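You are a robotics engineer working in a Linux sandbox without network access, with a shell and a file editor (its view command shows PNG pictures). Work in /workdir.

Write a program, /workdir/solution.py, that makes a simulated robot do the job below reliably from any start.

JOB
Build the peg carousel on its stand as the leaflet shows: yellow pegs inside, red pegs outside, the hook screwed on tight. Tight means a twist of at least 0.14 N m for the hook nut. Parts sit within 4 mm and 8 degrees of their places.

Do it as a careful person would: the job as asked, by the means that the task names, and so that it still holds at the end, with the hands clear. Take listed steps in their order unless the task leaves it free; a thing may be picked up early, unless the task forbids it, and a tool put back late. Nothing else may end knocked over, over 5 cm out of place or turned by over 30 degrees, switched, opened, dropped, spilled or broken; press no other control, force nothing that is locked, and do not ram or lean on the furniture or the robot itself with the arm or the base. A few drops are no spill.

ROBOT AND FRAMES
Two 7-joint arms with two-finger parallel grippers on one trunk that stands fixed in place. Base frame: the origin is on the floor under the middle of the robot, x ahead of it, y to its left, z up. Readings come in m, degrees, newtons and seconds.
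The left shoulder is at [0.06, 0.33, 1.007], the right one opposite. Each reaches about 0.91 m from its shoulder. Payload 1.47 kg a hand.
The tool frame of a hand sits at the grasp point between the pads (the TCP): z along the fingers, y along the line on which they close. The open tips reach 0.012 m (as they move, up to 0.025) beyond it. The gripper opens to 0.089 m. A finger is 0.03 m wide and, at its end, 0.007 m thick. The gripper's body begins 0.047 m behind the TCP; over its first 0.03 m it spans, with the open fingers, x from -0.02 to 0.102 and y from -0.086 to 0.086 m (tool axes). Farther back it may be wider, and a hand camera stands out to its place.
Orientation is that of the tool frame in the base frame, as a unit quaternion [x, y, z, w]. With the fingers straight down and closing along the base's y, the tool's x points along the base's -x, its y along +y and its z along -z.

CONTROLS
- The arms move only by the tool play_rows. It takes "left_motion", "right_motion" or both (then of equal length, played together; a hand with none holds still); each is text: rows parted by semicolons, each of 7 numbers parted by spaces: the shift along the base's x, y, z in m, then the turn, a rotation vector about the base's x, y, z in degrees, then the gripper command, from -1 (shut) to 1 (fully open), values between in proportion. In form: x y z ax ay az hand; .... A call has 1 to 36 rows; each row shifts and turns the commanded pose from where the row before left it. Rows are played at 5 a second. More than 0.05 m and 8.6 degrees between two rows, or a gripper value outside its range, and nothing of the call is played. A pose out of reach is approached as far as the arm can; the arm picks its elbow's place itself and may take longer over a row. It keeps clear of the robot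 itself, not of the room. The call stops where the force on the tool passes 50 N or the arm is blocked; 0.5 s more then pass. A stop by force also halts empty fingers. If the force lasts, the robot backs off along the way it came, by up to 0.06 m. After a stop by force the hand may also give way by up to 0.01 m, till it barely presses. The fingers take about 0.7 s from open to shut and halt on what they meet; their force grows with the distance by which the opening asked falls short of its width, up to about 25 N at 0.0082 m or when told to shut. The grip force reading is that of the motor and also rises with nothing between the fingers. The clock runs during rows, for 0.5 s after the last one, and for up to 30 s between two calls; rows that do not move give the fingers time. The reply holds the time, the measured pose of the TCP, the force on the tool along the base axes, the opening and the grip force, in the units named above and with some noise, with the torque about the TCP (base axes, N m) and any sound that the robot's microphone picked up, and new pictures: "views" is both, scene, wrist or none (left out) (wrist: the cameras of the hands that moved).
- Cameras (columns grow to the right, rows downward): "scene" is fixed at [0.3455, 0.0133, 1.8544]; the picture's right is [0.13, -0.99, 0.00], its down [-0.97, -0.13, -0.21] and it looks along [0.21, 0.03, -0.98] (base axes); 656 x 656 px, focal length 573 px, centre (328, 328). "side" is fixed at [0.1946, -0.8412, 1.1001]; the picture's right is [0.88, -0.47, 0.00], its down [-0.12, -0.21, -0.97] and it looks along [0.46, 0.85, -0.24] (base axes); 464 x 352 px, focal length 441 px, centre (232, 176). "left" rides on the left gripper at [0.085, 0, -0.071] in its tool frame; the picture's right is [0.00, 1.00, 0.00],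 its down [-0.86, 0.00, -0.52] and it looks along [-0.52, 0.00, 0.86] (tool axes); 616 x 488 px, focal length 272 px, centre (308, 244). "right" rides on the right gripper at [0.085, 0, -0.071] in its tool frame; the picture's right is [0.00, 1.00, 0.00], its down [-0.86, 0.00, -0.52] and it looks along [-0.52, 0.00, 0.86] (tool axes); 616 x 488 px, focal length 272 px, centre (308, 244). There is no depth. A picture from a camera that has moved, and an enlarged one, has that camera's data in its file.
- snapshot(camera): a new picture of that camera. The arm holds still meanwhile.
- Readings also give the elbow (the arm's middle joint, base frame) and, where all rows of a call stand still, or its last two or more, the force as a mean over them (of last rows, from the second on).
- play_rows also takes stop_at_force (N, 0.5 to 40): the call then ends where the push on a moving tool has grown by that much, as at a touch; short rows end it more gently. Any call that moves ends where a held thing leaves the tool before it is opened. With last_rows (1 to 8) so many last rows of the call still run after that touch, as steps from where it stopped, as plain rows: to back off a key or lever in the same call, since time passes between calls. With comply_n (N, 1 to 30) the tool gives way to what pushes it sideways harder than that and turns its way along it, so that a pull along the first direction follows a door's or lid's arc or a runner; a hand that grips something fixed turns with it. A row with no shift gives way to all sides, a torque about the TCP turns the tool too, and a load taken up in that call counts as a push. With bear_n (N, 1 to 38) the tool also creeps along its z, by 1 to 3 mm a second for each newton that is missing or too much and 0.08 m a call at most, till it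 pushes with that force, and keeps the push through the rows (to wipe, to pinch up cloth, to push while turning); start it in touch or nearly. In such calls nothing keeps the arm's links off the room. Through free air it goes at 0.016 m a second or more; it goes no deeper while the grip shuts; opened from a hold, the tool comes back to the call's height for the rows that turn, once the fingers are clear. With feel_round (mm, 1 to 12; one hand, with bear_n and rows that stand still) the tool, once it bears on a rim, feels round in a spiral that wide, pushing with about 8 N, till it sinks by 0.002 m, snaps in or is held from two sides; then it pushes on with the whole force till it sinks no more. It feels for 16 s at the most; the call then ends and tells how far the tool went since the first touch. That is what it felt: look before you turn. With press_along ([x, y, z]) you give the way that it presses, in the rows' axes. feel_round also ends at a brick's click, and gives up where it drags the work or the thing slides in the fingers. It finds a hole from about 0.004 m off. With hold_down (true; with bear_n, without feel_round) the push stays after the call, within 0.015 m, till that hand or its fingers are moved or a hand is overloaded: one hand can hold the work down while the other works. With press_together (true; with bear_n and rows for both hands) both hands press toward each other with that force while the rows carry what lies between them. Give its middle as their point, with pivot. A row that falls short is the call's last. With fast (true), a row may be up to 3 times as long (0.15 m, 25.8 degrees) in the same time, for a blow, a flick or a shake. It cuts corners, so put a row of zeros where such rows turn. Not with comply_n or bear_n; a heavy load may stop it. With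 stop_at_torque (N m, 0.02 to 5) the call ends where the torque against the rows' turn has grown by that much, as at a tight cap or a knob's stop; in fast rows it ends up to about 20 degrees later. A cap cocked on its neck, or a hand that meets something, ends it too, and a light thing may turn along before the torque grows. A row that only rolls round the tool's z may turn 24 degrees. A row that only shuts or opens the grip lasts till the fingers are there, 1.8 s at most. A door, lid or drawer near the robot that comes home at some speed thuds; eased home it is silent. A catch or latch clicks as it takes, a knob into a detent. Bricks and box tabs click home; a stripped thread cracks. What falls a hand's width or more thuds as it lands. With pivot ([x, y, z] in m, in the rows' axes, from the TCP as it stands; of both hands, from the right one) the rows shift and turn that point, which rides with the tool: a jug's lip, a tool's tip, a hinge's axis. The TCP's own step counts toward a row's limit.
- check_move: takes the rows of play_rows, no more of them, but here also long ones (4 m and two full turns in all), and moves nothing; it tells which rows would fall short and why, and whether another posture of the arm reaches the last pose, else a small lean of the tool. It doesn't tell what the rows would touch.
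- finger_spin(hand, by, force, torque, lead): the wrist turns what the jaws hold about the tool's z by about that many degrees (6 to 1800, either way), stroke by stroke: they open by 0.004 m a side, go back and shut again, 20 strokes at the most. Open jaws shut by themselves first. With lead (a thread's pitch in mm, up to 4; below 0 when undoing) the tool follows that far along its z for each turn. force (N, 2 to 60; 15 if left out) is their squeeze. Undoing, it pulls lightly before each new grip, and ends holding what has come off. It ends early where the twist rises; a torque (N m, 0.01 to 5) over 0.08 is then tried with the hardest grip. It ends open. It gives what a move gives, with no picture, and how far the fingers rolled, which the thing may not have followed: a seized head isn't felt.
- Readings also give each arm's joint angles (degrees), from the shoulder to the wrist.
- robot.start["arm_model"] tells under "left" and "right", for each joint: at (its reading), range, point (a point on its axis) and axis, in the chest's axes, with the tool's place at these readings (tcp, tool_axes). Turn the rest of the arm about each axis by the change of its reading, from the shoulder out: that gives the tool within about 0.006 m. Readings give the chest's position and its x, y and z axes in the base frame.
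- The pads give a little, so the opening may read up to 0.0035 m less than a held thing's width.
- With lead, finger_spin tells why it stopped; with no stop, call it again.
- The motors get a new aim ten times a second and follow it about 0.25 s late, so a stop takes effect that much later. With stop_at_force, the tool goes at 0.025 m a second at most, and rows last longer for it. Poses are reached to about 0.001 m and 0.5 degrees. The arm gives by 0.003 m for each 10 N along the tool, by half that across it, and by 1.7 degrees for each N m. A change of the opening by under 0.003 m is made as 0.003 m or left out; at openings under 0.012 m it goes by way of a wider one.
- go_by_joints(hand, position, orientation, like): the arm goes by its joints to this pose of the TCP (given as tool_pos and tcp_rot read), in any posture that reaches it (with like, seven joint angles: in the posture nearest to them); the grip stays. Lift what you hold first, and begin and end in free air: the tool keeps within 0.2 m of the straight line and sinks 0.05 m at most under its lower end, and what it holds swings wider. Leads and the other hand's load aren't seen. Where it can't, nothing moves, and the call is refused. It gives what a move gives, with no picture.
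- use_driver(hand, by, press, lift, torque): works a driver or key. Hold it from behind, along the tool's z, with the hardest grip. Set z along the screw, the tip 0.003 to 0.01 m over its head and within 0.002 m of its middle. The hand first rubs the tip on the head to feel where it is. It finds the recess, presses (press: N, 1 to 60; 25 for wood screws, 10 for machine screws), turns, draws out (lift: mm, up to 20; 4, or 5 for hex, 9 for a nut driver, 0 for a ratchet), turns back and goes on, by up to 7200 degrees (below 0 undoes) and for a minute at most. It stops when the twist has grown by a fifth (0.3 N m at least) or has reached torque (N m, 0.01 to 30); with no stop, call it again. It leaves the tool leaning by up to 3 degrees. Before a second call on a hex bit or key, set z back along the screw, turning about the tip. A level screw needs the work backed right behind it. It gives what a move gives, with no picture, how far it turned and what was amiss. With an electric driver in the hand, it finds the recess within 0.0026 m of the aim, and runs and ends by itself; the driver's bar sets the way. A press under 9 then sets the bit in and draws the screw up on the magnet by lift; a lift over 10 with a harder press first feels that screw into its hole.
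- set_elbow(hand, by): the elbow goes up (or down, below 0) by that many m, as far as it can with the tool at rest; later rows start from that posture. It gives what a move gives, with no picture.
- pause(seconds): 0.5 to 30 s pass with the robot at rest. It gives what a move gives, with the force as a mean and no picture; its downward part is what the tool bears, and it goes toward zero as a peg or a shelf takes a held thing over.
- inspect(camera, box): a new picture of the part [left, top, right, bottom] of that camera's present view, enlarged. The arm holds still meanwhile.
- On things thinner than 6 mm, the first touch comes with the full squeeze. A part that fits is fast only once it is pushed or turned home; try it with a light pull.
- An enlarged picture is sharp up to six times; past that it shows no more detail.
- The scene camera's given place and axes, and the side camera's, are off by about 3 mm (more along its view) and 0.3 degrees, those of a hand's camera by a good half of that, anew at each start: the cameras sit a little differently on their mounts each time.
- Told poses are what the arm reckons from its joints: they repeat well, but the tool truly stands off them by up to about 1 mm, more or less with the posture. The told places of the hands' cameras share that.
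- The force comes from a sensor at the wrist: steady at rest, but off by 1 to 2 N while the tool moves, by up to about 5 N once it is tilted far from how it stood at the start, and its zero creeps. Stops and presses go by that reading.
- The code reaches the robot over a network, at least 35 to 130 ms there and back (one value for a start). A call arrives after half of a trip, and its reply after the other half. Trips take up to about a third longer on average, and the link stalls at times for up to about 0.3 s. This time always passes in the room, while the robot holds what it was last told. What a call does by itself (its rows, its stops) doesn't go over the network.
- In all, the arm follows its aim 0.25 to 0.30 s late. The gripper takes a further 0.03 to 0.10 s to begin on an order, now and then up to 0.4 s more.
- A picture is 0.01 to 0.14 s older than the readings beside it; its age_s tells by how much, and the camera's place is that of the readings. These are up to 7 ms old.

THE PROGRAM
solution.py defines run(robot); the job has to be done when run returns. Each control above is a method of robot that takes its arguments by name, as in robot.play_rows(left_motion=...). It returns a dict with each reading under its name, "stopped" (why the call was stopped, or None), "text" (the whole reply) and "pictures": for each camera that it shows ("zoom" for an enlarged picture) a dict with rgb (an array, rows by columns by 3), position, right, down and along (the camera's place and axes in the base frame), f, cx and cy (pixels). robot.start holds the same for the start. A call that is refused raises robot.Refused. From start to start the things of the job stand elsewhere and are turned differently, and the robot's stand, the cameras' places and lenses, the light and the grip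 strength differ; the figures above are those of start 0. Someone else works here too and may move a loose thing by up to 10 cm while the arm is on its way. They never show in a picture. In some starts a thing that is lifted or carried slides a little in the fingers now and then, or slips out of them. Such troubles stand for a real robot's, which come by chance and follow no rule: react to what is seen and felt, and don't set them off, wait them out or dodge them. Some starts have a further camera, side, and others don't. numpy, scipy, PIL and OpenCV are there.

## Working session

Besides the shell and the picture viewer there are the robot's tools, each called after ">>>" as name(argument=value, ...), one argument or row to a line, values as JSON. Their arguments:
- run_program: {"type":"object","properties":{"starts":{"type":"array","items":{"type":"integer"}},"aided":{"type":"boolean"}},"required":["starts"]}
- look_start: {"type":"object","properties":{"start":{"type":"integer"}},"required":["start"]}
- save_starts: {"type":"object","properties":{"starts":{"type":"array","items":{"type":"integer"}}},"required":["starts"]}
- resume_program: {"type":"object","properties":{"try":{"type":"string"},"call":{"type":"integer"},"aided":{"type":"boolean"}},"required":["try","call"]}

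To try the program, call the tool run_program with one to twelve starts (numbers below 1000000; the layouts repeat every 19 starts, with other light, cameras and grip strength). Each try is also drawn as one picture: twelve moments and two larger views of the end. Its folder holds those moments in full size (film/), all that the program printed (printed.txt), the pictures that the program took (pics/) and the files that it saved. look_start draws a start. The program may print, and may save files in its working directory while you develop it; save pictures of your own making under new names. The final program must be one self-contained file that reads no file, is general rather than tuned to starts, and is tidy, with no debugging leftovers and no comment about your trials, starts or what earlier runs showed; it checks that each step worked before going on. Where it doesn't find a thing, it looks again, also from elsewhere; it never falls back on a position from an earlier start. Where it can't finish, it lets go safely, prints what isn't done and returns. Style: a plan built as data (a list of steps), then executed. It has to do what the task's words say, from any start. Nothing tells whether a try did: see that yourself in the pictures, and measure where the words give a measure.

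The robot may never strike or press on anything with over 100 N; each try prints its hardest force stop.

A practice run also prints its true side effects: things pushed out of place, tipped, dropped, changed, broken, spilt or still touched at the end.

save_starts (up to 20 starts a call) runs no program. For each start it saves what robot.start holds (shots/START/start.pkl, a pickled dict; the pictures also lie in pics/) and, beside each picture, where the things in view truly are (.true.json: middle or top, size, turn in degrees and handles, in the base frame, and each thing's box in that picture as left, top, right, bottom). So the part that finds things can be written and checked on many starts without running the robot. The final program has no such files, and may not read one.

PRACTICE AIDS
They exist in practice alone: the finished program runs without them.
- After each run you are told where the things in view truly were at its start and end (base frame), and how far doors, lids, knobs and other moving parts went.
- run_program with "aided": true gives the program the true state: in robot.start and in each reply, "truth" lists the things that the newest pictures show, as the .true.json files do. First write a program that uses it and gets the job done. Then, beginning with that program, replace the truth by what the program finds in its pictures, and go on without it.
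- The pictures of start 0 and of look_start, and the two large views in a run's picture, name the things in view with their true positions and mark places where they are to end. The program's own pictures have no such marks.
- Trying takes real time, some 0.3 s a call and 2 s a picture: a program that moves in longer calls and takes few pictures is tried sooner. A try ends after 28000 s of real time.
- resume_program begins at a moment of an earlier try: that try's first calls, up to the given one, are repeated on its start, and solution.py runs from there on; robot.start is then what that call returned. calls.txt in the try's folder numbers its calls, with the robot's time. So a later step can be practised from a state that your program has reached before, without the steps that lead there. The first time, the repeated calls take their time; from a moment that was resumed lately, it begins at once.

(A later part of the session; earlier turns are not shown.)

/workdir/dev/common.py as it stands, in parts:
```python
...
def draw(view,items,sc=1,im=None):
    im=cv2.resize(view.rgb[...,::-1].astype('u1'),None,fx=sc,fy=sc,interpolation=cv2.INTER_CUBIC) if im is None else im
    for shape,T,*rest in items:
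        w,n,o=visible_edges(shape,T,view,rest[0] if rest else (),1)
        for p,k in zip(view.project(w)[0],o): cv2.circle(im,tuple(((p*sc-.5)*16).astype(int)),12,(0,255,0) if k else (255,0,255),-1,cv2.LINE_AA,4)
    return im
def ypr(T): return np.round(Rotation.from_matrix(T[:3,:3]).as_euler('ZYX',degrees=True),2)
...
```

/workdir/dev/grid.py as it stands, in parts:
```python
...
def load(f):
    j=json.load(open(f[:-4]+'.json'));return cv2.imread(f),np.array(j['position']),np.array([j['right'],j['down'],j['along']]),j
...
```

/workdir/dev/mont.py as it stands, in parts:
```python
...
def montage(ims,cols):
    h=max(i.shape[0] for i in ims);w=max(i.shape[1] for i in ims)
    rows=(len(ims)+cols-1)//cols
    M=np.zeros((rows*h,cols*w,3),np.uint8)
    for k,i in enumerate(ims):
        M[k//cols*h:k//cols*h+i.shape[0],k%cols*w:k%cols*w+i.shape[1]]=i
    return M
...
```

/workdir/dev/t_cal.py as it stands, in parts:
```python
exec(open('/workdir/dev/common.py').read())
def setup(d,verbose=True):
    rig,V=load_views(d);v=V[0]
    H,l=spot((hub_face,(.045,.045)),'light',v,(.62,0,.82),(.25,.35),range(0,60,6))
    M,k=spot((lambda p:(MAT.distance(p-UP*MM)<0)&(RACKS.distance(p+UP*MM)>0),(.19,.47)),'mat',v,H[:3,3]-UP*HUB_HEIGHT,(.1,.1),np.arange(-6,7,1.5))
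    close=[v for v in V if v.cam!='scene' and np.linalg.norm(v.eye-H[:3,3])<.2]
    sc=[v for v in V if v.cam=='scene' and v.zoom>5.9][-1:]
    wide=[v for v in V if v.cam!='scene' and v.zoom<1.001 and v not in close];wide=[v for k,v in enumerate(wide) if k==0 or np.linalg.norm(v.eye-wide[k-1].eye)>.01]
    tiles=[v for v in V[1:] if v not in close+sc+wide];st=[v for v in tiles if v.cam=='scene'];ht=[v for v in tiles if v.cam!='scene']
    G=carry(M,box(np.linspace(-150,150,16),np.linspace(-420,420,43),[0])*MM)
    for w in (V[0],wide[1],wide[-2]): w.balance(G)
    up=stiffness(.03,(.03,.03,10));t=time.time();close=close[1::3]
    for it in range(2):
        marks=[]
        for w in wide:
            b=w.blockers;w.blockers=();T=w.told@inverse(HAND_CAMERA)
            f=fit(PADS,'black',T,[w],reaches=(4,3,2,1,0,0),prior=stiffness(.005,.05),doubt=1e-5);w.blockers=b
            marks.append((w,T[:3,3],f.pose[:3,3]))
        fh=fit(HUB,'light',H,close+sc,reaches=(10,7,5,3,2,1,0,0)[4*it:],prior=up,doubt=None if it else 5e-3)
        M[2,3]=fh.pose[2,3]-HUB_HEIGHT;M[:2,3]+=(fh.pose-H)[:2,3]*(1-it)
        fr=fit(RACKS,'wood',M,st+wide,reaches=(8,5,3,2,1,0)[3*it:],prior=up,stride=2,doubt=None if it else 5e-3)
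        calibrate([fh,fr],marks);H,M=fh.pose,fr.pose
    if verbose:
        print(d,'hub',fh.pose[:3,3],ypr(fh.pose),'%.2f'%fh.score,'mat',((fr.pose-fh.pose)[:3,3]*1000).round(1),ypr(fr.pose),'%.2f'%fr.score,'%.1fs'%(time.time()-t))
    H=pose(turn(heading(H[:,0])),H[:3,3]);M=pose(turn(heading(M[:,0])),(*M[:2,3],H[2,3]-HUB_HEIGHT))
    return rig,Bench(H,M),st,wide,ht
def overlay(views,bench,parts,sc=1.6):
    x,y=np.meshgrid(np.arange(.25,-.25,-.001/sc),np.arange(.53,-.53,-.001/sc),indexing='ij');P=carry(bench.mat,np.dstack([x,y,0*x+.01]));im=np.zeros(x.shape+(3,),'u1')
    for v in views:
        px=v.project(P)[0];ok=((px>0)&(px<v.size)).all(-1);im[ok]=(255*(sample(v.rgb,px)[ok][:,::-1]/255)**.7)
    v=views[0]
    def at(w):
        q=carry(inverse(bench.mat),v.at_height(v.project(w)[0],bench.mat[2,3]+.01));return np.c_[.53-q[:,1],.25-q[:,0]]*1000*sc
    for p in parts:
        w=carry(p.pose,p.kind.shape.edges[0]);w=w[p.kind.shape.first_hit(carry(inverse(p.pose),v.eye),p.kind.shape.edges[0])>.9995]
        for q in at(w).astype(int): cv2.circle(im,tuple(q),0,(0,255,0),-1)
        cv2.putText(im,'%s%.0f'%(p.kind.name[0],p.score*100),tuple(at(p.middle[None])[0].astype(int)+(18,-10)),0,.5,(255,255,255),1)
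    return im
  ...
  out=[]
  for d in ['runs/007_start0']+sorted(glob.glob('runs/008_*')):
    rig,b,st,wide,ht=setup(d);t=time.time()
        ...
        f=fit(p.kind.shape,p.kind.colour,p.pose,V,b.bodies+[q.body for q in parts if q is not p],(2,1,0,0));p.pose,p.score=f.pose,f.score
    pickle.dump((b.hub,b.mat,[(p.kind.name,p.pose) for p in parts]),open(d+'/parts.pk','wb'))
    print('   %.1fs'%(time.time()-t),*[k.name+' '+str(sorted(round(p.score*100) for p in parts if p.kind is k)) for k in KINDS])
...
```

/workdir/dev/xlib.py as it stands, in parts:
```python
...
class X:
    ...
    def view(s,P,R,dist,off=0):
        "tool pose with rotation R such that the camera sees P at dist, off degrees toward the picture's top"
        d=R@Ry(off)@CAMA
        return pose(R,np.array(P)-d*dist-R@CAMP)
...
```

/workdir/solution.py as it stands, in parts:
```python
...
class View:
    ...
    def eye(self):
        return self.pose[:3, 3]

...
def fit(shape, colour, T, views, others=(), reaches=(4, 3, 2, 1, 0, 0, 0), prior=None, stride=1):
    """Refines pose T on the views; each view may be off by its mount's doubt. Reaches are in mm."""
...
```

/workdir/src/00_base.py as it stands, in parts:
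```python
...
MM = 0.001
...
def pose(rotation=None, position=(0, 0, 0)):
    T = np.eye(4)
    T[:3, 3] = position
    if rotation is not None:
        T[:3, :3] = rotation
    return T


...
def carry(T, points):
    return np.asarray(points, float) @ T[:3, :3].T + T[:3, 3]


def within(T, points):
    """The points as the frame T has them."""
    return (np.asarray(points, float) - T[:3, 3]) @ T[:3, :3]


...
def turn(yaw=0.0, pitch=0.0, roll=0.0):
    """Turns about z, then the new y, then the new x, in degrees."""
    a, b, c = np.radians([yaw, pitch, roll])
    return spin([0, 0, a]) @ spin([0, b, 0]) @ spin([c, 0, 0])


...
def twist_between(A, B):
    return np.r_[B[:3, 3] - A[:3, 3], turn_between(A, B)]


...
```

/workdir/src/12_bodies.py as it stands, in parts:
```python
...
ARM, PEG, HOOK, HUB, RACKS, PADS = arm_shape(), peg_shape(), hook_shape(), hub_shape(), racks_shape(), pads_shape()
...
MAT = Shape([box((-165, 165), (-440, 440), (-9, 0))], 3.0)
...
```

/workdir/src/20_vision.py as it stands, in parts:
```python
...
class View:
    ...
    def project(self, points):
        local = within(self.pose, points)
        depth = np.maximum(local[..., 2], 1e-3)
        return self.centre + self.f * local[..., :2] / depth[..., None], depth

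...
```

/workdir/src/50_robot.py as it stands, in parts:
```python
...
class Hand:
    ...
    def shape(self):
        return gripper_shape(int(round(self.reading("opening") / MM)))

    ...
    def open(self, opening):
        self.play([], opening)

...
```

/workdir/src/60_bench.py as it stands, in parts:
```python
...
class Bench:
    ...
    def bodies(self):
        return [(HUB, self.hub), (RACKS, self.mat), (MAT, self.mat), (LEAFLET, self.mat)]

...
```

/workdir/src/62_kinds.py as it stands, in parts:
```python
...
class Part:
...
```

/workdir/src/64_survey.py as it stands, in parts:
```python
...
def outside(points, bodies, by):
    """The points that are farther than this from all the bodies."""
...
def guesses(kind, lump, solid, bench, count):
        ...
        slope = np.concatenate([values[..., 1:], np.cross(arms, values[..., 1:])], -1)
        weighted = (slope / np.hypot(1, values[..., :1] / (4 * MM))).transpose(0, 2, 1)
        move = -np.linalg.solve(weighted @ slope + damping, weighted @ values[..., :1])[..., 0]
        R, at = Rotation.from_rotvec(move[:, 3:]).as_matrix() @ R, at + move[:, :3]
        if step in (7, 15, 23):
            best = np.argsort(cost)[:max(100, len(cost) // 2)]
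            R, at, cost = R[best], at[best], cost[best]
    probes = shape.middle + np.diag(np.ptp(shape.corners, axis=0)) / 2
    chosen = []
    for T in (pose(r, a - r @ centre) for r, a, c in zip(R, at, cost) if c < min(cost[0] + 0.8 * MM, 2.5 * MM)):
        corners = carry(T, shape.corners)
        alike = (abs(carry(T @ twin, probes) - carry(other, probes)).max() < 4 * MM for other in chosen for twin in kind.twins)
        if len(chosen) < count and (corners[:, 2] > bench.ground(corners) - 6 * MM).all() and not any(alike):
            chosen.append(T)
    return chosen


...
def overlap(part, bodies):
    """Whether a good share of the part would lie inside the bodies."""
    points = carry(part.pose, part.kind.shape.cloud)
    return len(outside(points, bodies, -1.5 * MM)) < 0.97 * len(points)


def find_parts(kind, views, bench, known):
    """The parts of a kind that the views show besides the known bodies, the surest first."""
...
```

View /workdir/dev/m0.png

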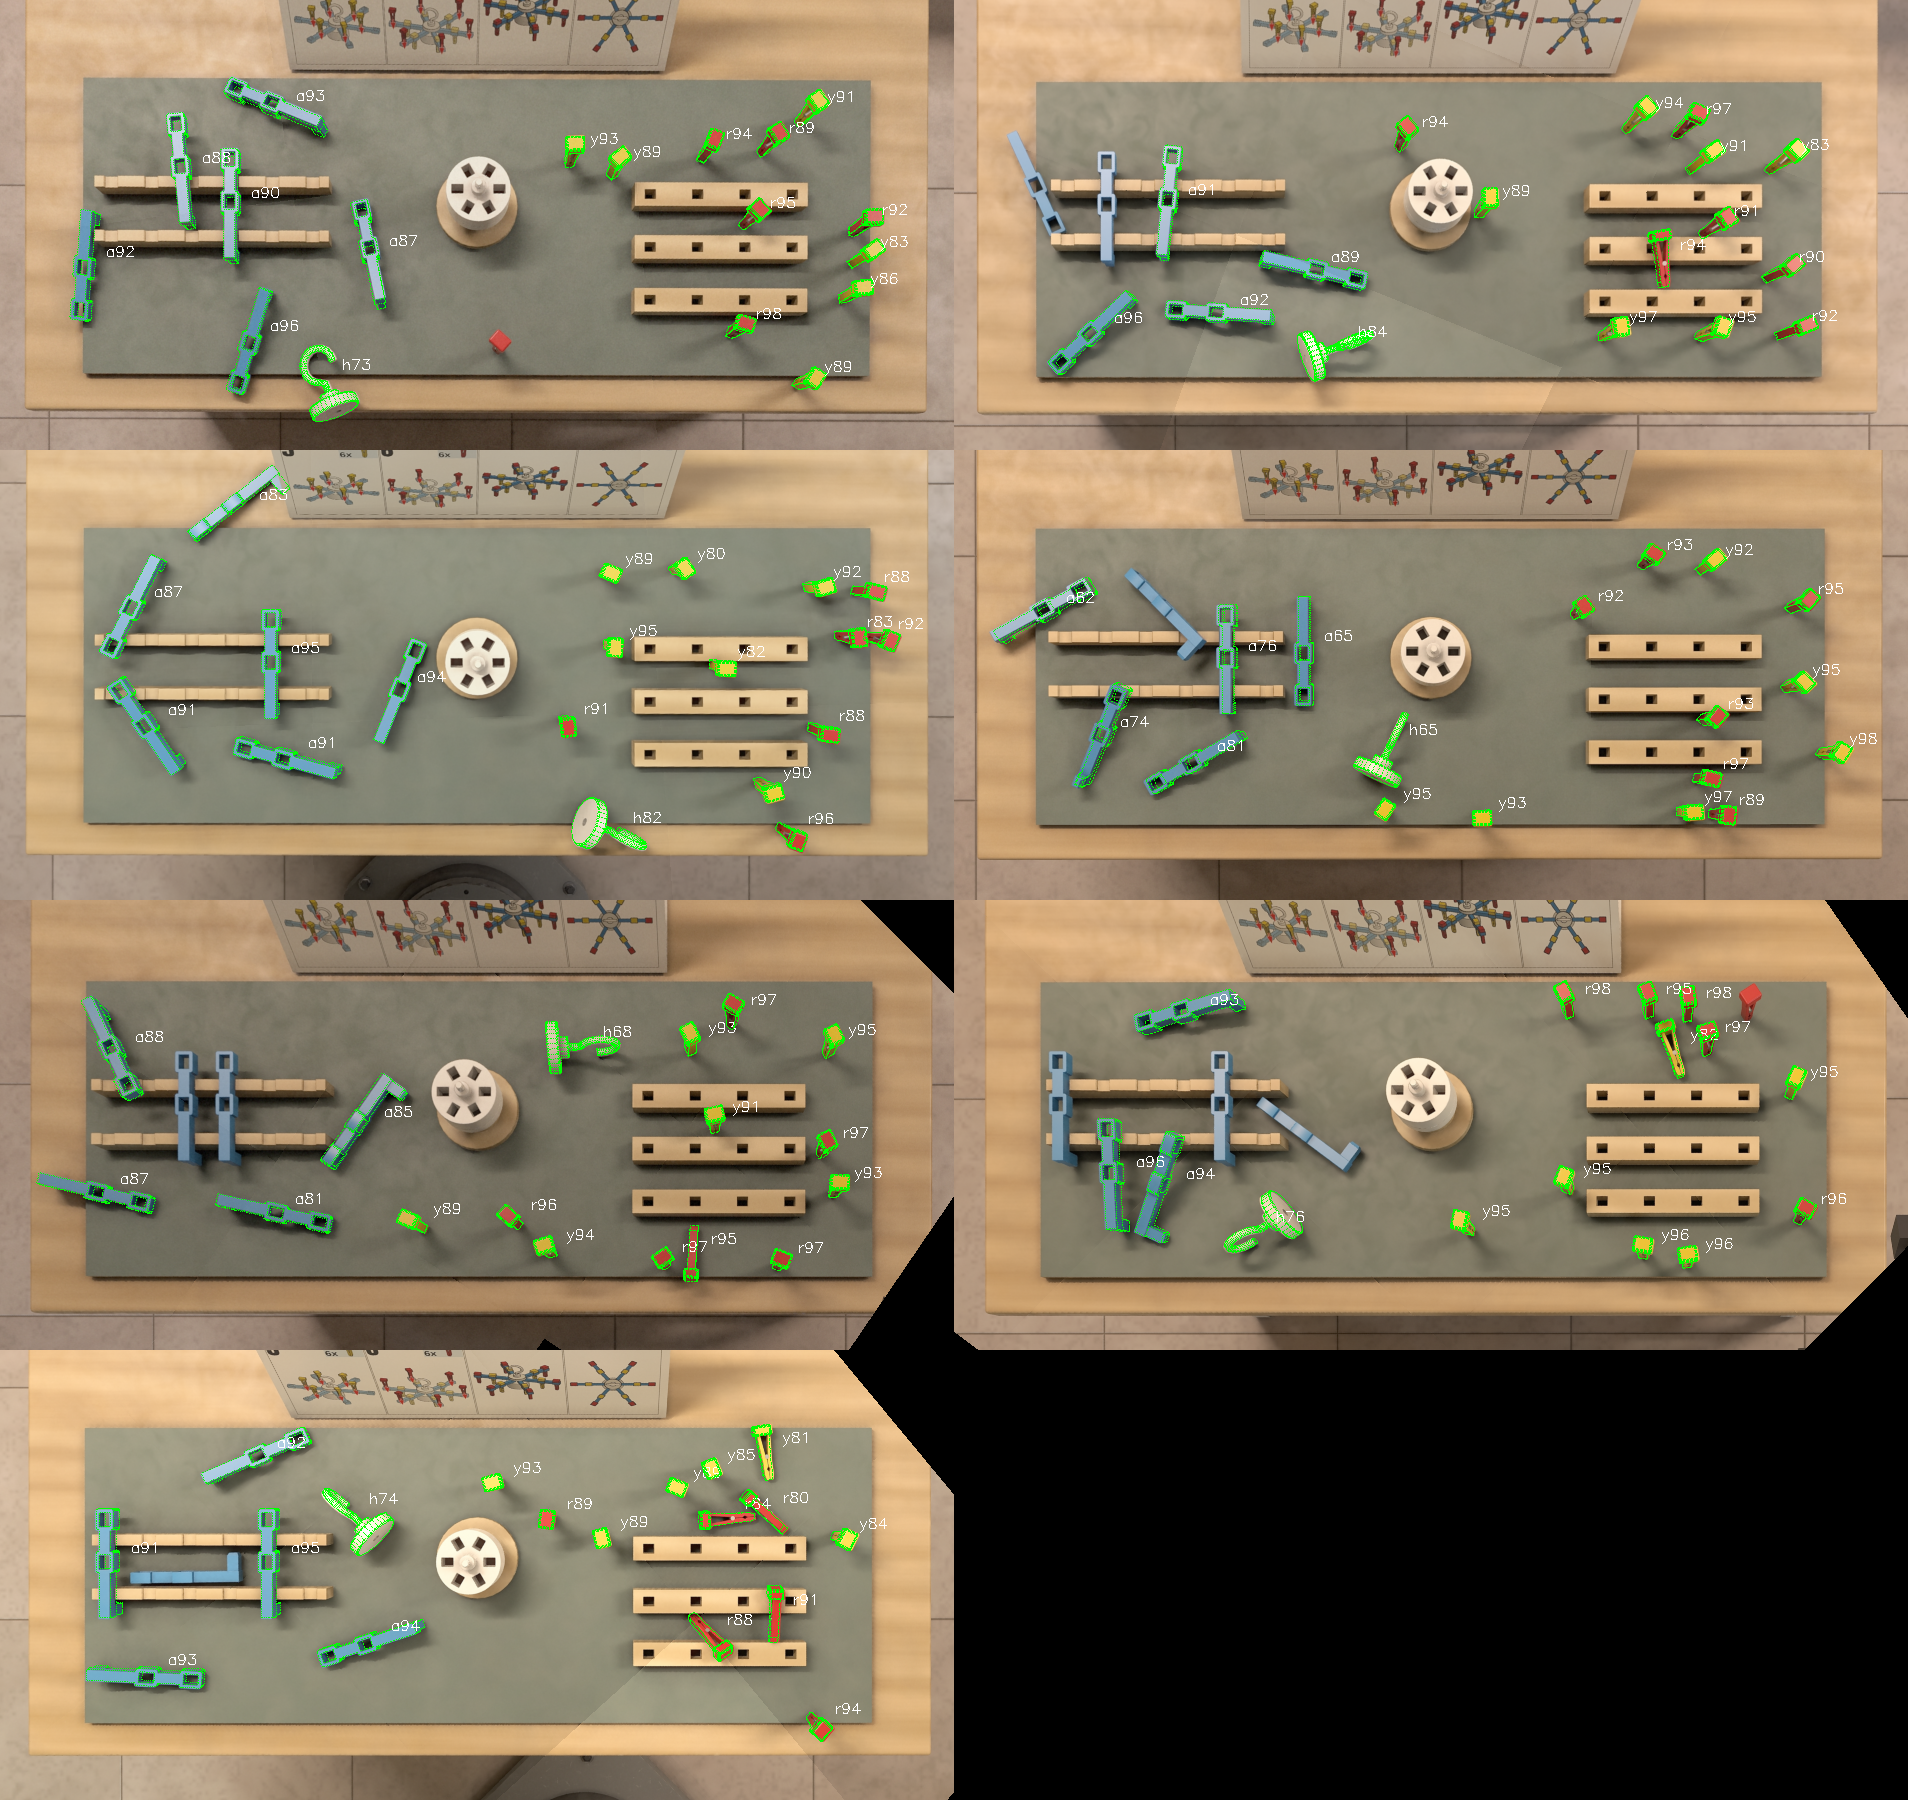

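```bash
cd /workdir && python - <<'EOF'
p='src/64_survey.py';s=open(p).read()
s=s.replace('''    """Whether a good share of the part would lie inside the bodies."""
    points = carry(part.pose, part.kind.shape.cloud)
    return len(outside(points, bodies, -1.5 * MM)) < 0.97 * len(points)''','''    """Whether a good share of the part would lie inside the bodies."""
    points = carry(part.pose, part.kind.shape.cloud)
    return len(outside(points, bodies, 0.5 * MM)) < 0.7 * len(points)''')
open(p,'w').write(s)
EOF
cat > dev/t_dbg2.py <<'EOF'
__name__='x';exec(open('/workdir/dev/t_cal.py').read())
d=sys.argv[1];KINDS=[{'a':ARMS,'h':HOOKS,'r':RED_PEGS,'y':YELLOW_PEGS}[c] for c in sys.argv[2]]
rig,b,st,wide,ht=setup(d,False)
_g=guesses;_b=best_fit
def guesses(kind,lump,solid,bench,count):
    r=_g(kind,lump,solid,bench,count);print('lump',len(lump),within(b.mat,lump.mean(0)).round(3),np.ptp(lump,axis=0).round(3),'guesses',[(within(b.mat,T[:3,3]).round(3).tolist(),ypr(T).round().tolist()) for T in r[:3]],end='\n     ');return r
def best_fit(*a):
    r=_b(*a);print(r and ('%.2f'%r.score,r.expected,within(b.mat,r.pose[:3,3]).round(3),ypr(r.pose).round()));return r
for k in KINDS: find_parts(k,st+ht,b,b.bodies)
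EOF
python dev/t_dbg2.py runs/008_start6 a | grep -A1 -E 'lump [0-9]{4}';python dev/t_dbg2.py runs/008_start7 a| grep -A1 -E 'lump [0-9]{4}'; python dev/t_dbg2.py runs/008_start17 a| grep -A1 -E 'lump [0-9]{4}'
```

```text
lump 15255 [-0.065  0.318  0.032] [0.134 0.12  0.114] guesses [([-0.112, 0.344, 0.023], [2.0, -3.0, 5.0]), ([-0.116, 0.315, 0.008], [-27.0, -14.0, -85.0]), ([-0.115, 0.325, 0.011], [-26.0, -16.0, 117.0])]
     ('0.96', 1287, array([-0.112,  0.344,  0.019]), array([ 1., -4.,  0.]))
lump 6953 [-0.07   0.294  0.025] [0.118 0.084 0.074] guesses [([-0.116, 0.315, 0.008], [-27.0, -14.0, -85.0]), ([-0.115, 0.315, 0.011], [-27.0, -10.0, -66.0]), ([-0.114, 0.321, 0.015], [-27.0, -13.0, 148.0])]
     ('0.93', 1347, array([-0.116,  0.314,  0.006]), array([-27., -16., -84.]))
--
lump 7827 [0.126 0.264 0.016] [0.05  0.12  0.038] guesses [([0.133, 0.219, 0.022], [102.0, 11.0, -2.0]), ([0.131, 0.221, 0.024], [99.0, 12.0, -32.0]), ([0.138, 0.222, 0.021], [104.0, 5.0, 142.0])]
     ('0.93', 1411, array([0.135, 0.218, 0.019]), array([101.,  11.,   0.]))
lump 5894 [0.014 0.399 0.027] [0.128 0.044 0.062] guesses [([-0.038, 0.4, 0.026], [0.0, -0.0, -2.0]), ([0.066, 0.398, 0.03], [178.0, 4.0, -19.0]), ([-0.036, 0.4, 0.028], [2.0, 2.0, 25.0])]
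     ('0.97', 954, array([-0.038,  0.399,  0.021]), array([ 0., -0.,  0.]))
lump 4923 [0.011 0.223 0.028] [0.124 0.022 0.042] guesses [([-0.037, 0.224, 0.026], [-0.0, 0.0, -1.0]), ([-0.038, 0.223, 0.024], [-1.0, -8.0, -178.0]), ([-0.035, 0.223, 0.028], [3.0, 1.0, 32.0])]
     ('0.92', 1636, array([-0.038,  0.223,  0.022]), array([ 0.,  0., -0.]))
lump 4871 [-0.012  0.134  0.011] [0.082 0.114 0.026] guesses [([-0.037, 0.095, 0.01], [54.0, 1.0, -87.0]), ([-0.037, 0.096, 0.012], [55.0, 3.0, -62.0])]
     ('0.94', 1147, array([-0.037,  0.094,  0.009]), array([ 53.,   0., -90.]))
lump 1587 [ 0.17  -0.134  0.097] [0.074 0.044 0.064] guesses []
     None
lump 7302 [-0.111  0.365  0.02 ] [0.028 0.122 0.052] guesses [([-0.107, 0.415, 0.024], [-94.0, 10.0, 1.0]), ([-0.106, 0.415, 0.018], [-95.0, 2.0, 178.0]), ([-0.115, 0.315, 0.018], [85.0, 4.0, -23.0])]
     ('0.91', 1242, array([-0.107,  0.416,  0.021]), array([-95.,  11.,   0.]))
lump 6959 [0.129 0.246 0.018] [0.064 0.114 0.042] guesses [([0.11, 0.29, 0.023], [-65.0, 10.0, 1.0]), ([0.111, 0.29, 0.019], [-66.0, 2.0, -170.0])]
     ('0.92', 1202, array([0.109, 0.29 , 0.02 ]), array([-65.,  11.,   0.]))
lump 6207 [0.    0.314 0.015] [0.036 0.132 0.048] guesses [([0.005, 0.27, 0.011], [91.0, 1.0, -89.0]), ([0.003, 0.27, 0.013], [91.0, 3.0, -70.0]), ([-0.037, 0.401, 0.028], [-0.0, 1.0, 1.0])]
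     ('0.92', 1181, array([-0.037,  0.4  ,  0.023]), array([-0.,  0., -0.]))
lump 6089 [-0.073  0.115  0.017] [0.052 0.124 0.04 ] guesses [([-0.057, 0.07, 0.023], [109.0, 11.0, -1.0]), ([-0.057, 0.072, 0.02], [110.0, 3.0, 171.0])]
     ('0.95', 1528, array([-0.057,  0.069,  0.02 ]), array([109.,  10.,  -0.]))
lump 5580 [0.01  0.225 0.028] [0.12  0.03  0.042] guesses [([-0.037, 0.225, 0.026], [0.0, 0.0, -1.0]), ([-0.037, 0.227, 0.026], [-3.0, -0.0, -20.0]), ([0.066, 0.224, 0.03], [-180.0, 3.0, 6.0])]
     ('0.96', 1410, array([-0.037,  0.224,  0.023]), array([ 0., -0.,  0.]))
lump 1904 [ 0.313 -0.394  0.045] [0.046 0.054 0.046] guesses [([0.329, -0.41, 0.028], [139.0, -36.0, 123.0]), ([0.274, -0.358, 0.082], [-53.0, 36.0, -77.0])]
     ('0.09', 479, array([ 0.327, -0.407,  0.029]), array([140., -39., 122.]))
lump 6640 [0.069 0.429 0.016] [0.074 0.106 0.056] guesses [([0.048, 0.474, 0.012], [-64.0, -3.0, -155.0]), ([0.046, 0.473, 0.016], [-61.0, 3.0, 10.0]), ([0.097, 0.386, 0.011], [122.0, -6.0, 139.0])]
     ('0.38', 1285, array([0.045, 0.473, 0.013]), array([-60.,   6.,   1.]))
lump 5657 [0.067 0.289 0.024] [0.102 0.09  0.05 ] guesses [([-0.036, 0.224, 0.027], [1.0, -0.0, 2.0]), ([0.032, 0.258, 0.037], [45.0, 10.0, 93.0]), ([0.032, 0.259, 0.037], [45.0, 13.0, 82.0])]
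     ('0.76', 1543, array([-0.037,  0.222,  0.023]), array([ 0.,  0., -0.]))
lump 5568 [-0.094  0.258  0.019] [0.068 0.11  0.048] guesses [([-0.071, 0.216, 0.024], [119.0, 11.0, -2.0]), ([-0.07, 0.216, 0.021], [119.0, 2.0, 172.0]), ([-0.117, 0.306, 0.009], [-67.0, -8.0, -81.0])]
     ('0.81', 1588, array([-0.071,  0.214,  0.021]), array([119.,  10.,   0.]))
lump 4817 [0.03  0.141 0.017] [0.122 0.022 0.038] guesses [([0.077, 0.14, 0.023], [179.0, 11.0, -2.0]), ([0.077, 0.141, 0.02], [179.0, 1.0, 176.0])]
     ('0.70', 1320, array([0.078, 0.139, 0.021]), array([179.,  10.,   0.]))
--
lump 4266 [-0.069  0.362  0.024] [0.112 0.062 0.05 ] guesses [([-0.113, 0.384, 0.015], [-26.0, -14.0, -173.0]), ([-0.113, 0.383, 0.019], [-23.0, -4.0, 9.0]), ([-0.021, 0.341, 0.034], [156.0, 9.0, 157.0])]
     ('0.73', 1424, array([-0.114,  0.383,  0.014]), array([ -26.,  -14., -177.]))
```

```bash
cd /workdir && python - <<'EOF'
p='src/64_survey.py';s=open(p).read()
s=s.replace('''    chosen = []
    for T in (pose(r, a - r @ centre) for r, a, c in zip(R, at, cost) if c < min(cost[0] + 0.8 * MM, 2.5 * MM)):
''','''    cost[cKDTree(lump).query(at)[0] > 0.25 * shape.radius] = np.inf
    chosen = []
    for T in (pose(r, a - r @ centre) for r, a, c in zip(R, at, cost) if c < min(cost.min() + 0.8 * MM, 2.5 * MM)):
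''')
open(p,'w').write(s)
EOF
cat > dev/t_dbg3.py <<'EOF'
__name__='x';exec(open('/workdir/dev/t_cal.py').read())
rig,b,st,wide,ht=setup('runs/008_start17',False)
T=b.mat@pose(turn(-60,6,1),(0.045, 0.473, 0.013))
f=fit(ARM,'blue',T,st+ht,b.bodies,(4,3,2,1,0,0,0));print(within(b.mat,f.pose[:3,3]),ypr(f.pose))
out=[]
for s in f.sightings:
    v=s.view;print(v.cam,s.matched,s.expected,(twist_between(f.pose,s.pose)*[1e3,1e3,1e3,57,57,57]).round(1))
    if s.expected<10: continue
    im=draw(v,[(ARM,s.pose,b.bodies)],3);p,d=v.project(carry(f.pose,ARM.middle));r=int(.07*v.f/d*3);A=np.float32([[1,0,r-p[0]*3],[0,1,r-p[1]*3]])*(300/r)
    out.append(cv2.warpAffine(im,A,(600,600),flags=cv2.INTER_AREA))
cv2.imwrite('dev/m1.png',montage(out,3))
for c in [rig.scene]+[h.camera for h in rig.hands.values()]: print(c.name,(twist_between(np.eye(4),c.mount.offset)*[1e3,1e3,1e3,57,57,57]).round(2))
EOF
python dev/t_dbg3.py
```

```text
[0.0446 0.473  0.0118] [-59.7    6.02   0.04]
scene 71 117 [ 1.3  1.7  0.7 -0.  -0.   0.1]
scene 154 277 [ 1.2  1.8  0.6 -0.   0.   0. ]
left 235 272 [-0.6 -0.6 -0.9  0.   0.  -0. ]
left 120 146 [-0.3 -0.7 -0.7  0.   0.  -0. ]
left 156 166 [-0.4 -0.6 -0.7  0.   0.  -0. ]
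left 74 77 [ 0.4  0.4  0.5 -0.  -0.   0. ]
left 81 118 [ 0.5  0.4  0.6 -0.  -0.   0. ]
right 63 97 [-0.2  0.3  0.9 -0.  -0.  -0. ]
scene [-2.9  -1.02  2.52  0.04  0.05 -0.05]
left [ 1.12  0.67 -1.04 -0.07 -0.15 -0.04]
right [-2.24 -1.01  1.72  0.13  0.09 -0.12]
```

View /workdir/dev/m1.png

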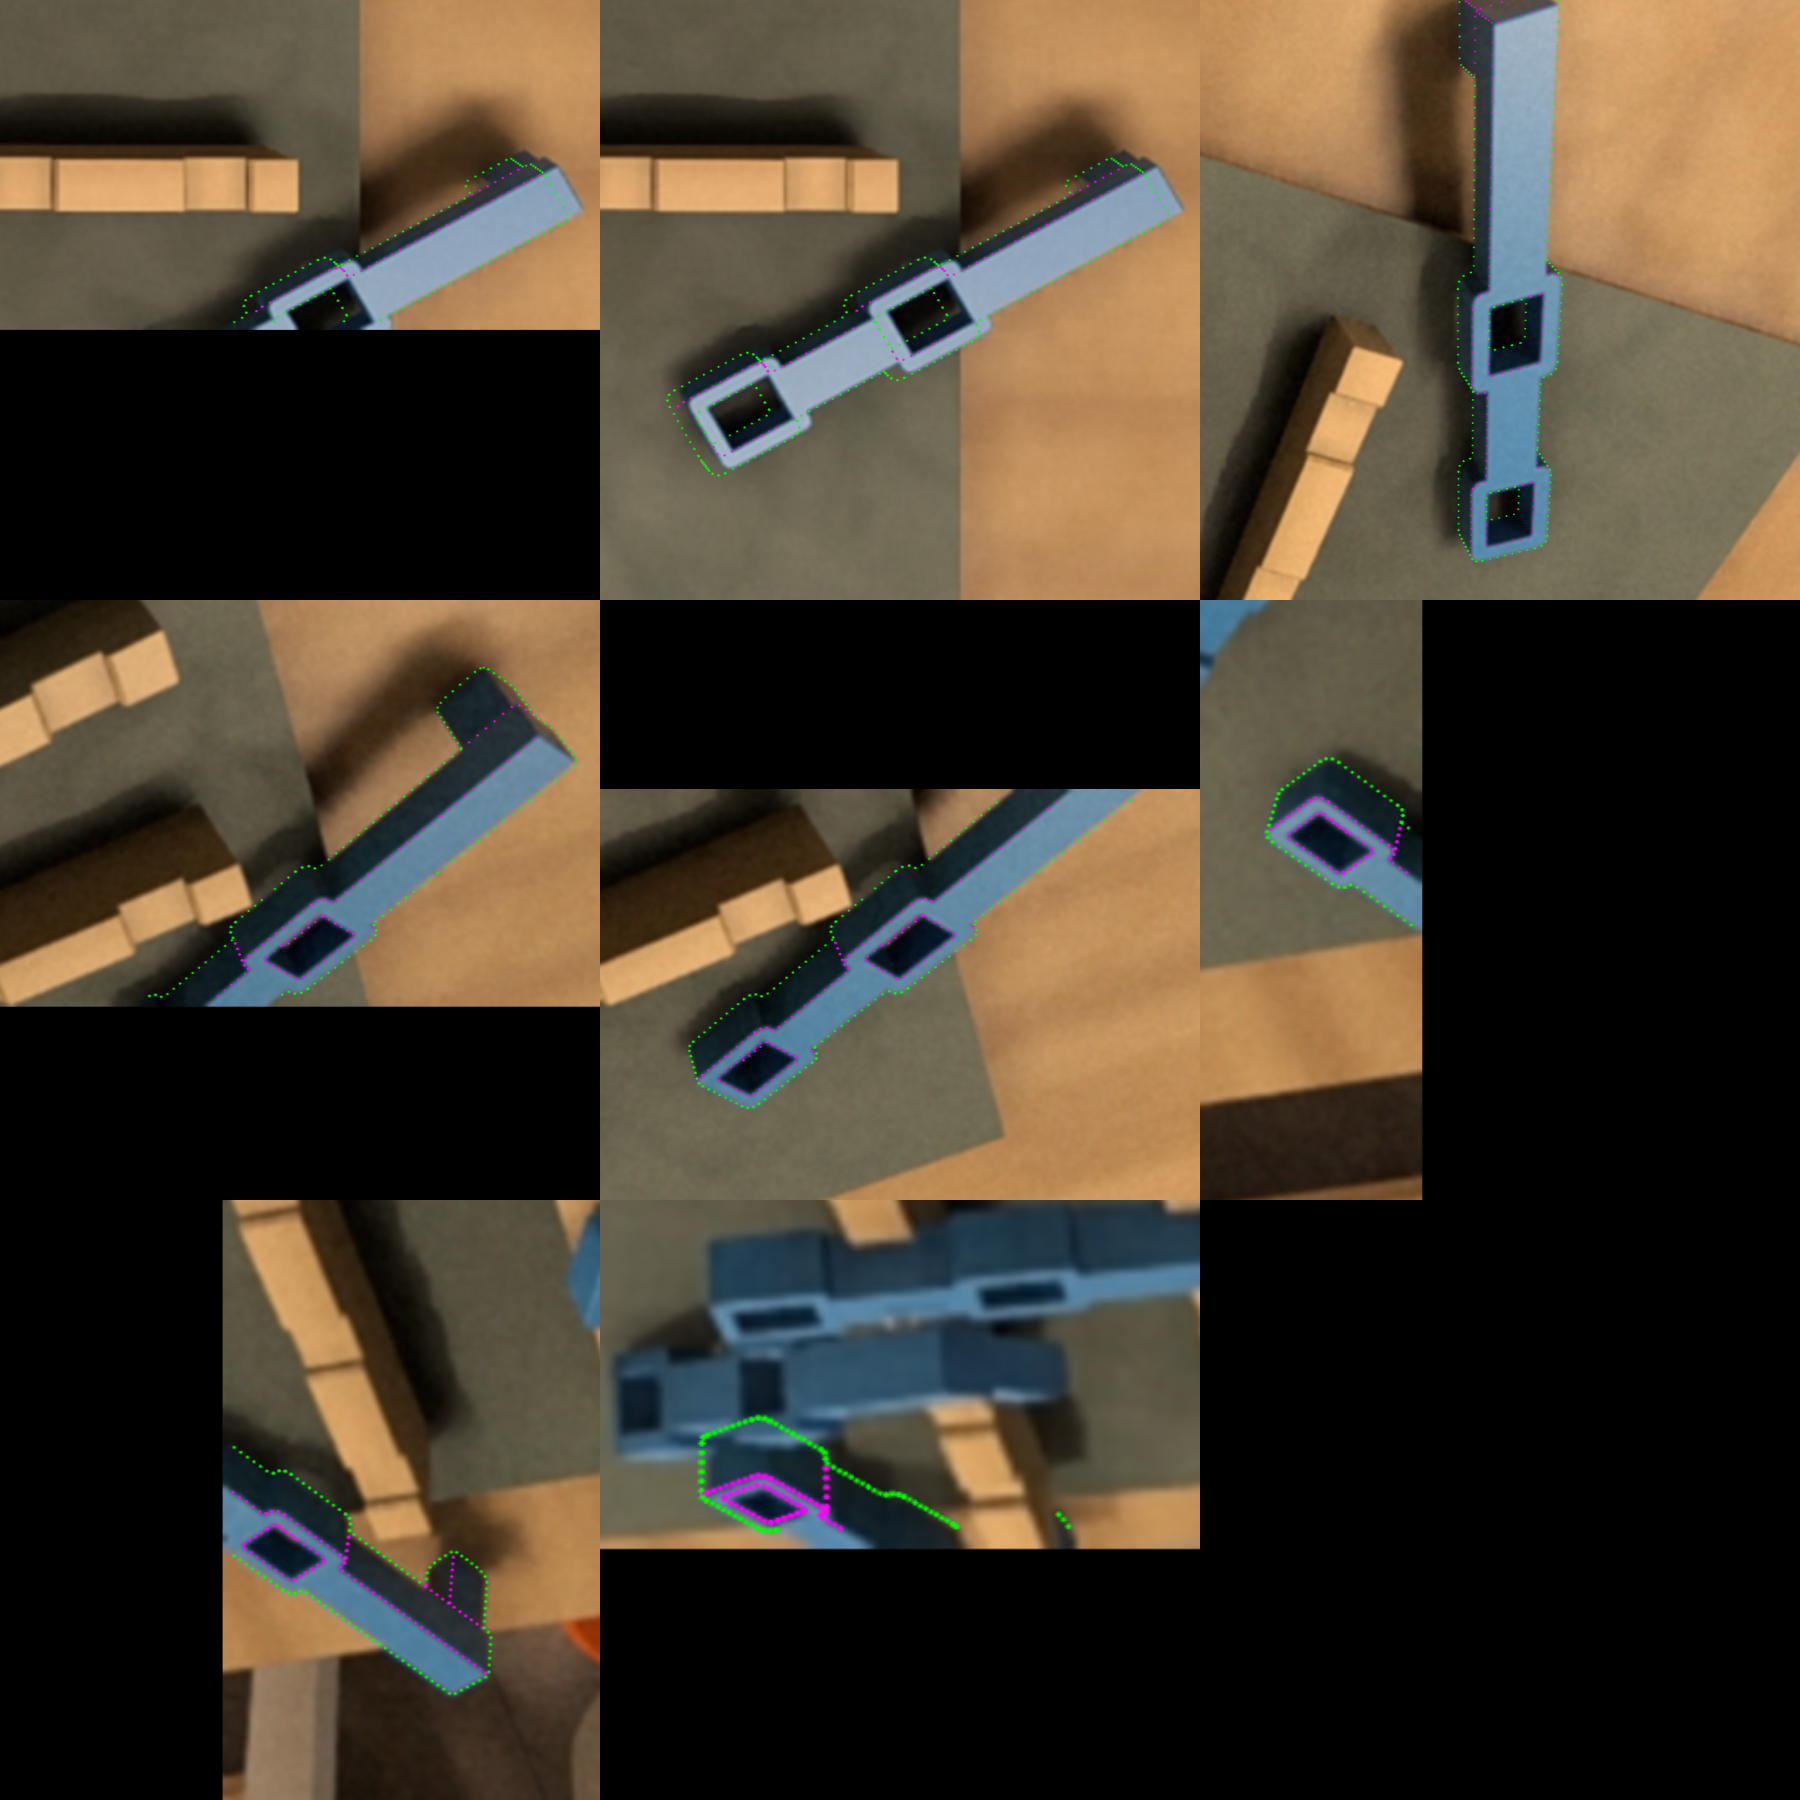

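```bash
cd /workdir && cat > dev/t_cal2.py <<'EOF'
__name__='x';exec(open('/workdir/dev/t_cal.py').read())
KK={k.name:k for k in KINDS}
src=open('/workdir/dev/t_cal.py').read()
def variant(a,b_):
    g=dict(globals());exec(src[src.index('def setup'):src.index('def overlay')].replace(a,b_),g);return g['setup']
VAR={'racks':setup,'mat':variant("fit(RACKS,'wood'","fit(MAT,'mat'")}
for d in ['runs/007_start0']+sorted(glob.glob('runs/008_*')):
  P=[Part(KK[n],T) for n,T in pickle.load(open(d+'/parts.pk','rb'))[2]]
  for name,su in VAR.items():
    rig,b,st,wide,ht=su(d,False)
    F=[fit(p.kind.shape,p.kind.colour,p.pose,st+ht,b.bodies+[q.body for q in P if q is not p],(3,2,1,0,0,0),doubt=2e-3,stride=2) for p in P]
    def res(cam): return np.sqrt(np.mean([np.sum((s.pose-f.pose)[:3,3]**2) for f in F for s in f.sightings if s.view.cam==cam and s.expected>30]))*1e3
    print(d[9:],name,'mat',((b.mat-b.hub)[:3,3]*1e3).round(1),ypr(b.mat)[0],'score %.2f'%np.mean([f.score for f in F]),'rms',[round(res(c),2) for c in ('scene','left','right')],[(twist_between(np.eye(4),c.mount.offset)*[1e3,1e3,1e3,57,57,57]).round(1).tolist() for c in [rig.scene]+[h.camera for h in rig.hands.values()]])
EOF
python dev/t_cal2.py | sed 's/np.float64//g'
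```

```text
start0 racks mat [-20.7  -0.7 -69. ] 0.22 score 0.92 rms [(0.98), (1.35), (1.27)] [[-1.5, 1.5, 2.1, -0.1, -0.1, -0.0], [1.6, 0.7, 0.6, -0.0, 0.1, 0.2], [0.1, -1.0, 1.3, 0.1, 0.2, -0.2]]
start0 mat mat [-19.6  -0.  -69. ] 0.1 score 0.92 rms [(0.85), (1.23), (1.2)] [[-1.3, 1.3, 4.8, -0.2, -0.1, -0.1], [1.3, 0.7, 0.6, -0.0, 0.1, -0.1], [0.3, -1.0, 1.3, 0.1, 0.1, -0.1]]
start14 racks mat [-18.8  -0.2 -69. ] -0.18 score 0.93 rms [(0.67), (0.93), (1.12)] [[-0.7, -0.7, -8.1, 0.1, 0.0, 0.1], [-0.3, -0.8, -1.7, 0.0, -0.1, 0.1], [-1.3, 0.6, 0.9, 0.3, 0.1, 0.1]]
start14 mat mat [-19.7   0.3 -69. ] -0.17 score 0.93 rms [(0.74), (0.88), (0.99)] [[0.2, 0.7, -7.5, 0.2, 0.0, 0.1], [-0.2, -1.0, -1.7, -0.1, -0.2, 0.0], [-1.4, 0.4, 1.0, 0.2, 0.1, 0.0]]
start16 racks mat [-19.2  -0.5 -69. ] 0.25 score 0.91 rms [(0.7), (1.55), (1.0)] [[-0.8, 0.2, -7.5, 0.1, -0.1, -0.3], [1.6, -1.6, -4.2, -0.1, -0.0, -0.2], [0.4, 1.4, -0.7, -0.0, 0.1, -0.2]]
start16 mat mat [-20.    0.1 -69. ] 0.24 score 0.91 rms [(0.79), (1.05), (0.96)] [[-1.6, -0.2, -4.4, 0.1, -0.1, -0.3], [1.4, -1.3, -4.2, 0.0, 0.1, -0.3], [0.4, 1.4, -0.7, -0.0, 0.2, -0.1]]
start17 racks mat [-19.6   0.3 -69. ] 0.08 score 0.90 rms [(1.65), (1.51), (1.24)] [[-2.9, -1.0, 2.5, 0.0, 0.0, -0.0], [1.1, 0.7, -1.0, -0.1, -0.2, -0.0], [-2.2, -1.0, 1.7, 0.1, 0.1, -0.1]]
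start17 mat mat [-19.8  -0.1 -69. ] 0.05 score 0.91 rms [(0.83), (0.96), (1.02)] [[-1.0, -0.3, 8.8, 0.0, -0.1, 0.0], [1.1, 0.8, -1.3, 0.0, -0.1, 0.0], [-2.2, -0.9, 1.7, 0.2, 0.1, -0.1]]
start2 racks mat [-19.5  -0.5 -69. ] 0.18 score 0.92 rms [(0.73), (1.33), (0.68)] [[1.0, 0.9, -4.1, -0.1, -0.0, -0.2], [-1.2, -0.3, -5.3, 0.2, 0.2, 0.0], [-2.4, 0.2, 2.0, -0.0, 0.1, -0.2]]
start2 mat mat [-20.   -0.2 -69. ] 0.25 score 0.92 rms [(1.07), (1.67), (0.76)] [[1.1, 0.9, -2.4, -0.1, -0.0, -0.3], [-1.0, -0.6, -5.1, 0.0, 0.1, -0.1], [-2.4, 0.1, 2.1, -0.1, 0.1, -0.3]]
start6 racks mat [-19.1  -0.1 -69. ] 0.16 score 0.93 rms [(1.04), (1.07), (0.88)] [[0.7, 0.7, -2.0, -0.0, 0.0, 0.1], [-1.3, 1.8, -1.4, 0.2, 0.0, -0.1], [-0.3, -0.8, -0.2, 0.0, -0.1, -0.1]]
start6 mat mat [-19.6  -0.3 -69. ] 0.23 score 0.93 rms [(1.06), (1.22), (0.88)] [[-0.7, 1.2, -2.5, -0.0, 0.1, 0.1], [-1.1, 1.6, -1.4, 0.1, -0.1, -0.1], [-0.4, -1.1, -0.2, -0.1, -0.1, -0.2]]
start7 racks mat [-19.3  -0.4 -69. ] -0.01 score 0.89 rms [(0.94), (0.83), (0.88)] [[1.3, -0.0, -3.3, 0.1, 0.2, 0.1], [-1.2, 0.7, -2.7, -0.1, 0.0, 0.2], [1.1, -1.0, 0.7, 0.1, 0.0, 0.0]]
start7 mat mat [-20.   -0.8 -69. ] -0.07 score 0.88 rms [(0.74), (1.11), (1.29)] [[1.0, -0.7, -0.2, 0.1, 0.2, 0.1], [-1.0, 0.5, -2.7, -0.2, -0.1, 0.2], [0.9, -1.3, 0.9, -0.1, 0.1, 0.1]]
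```

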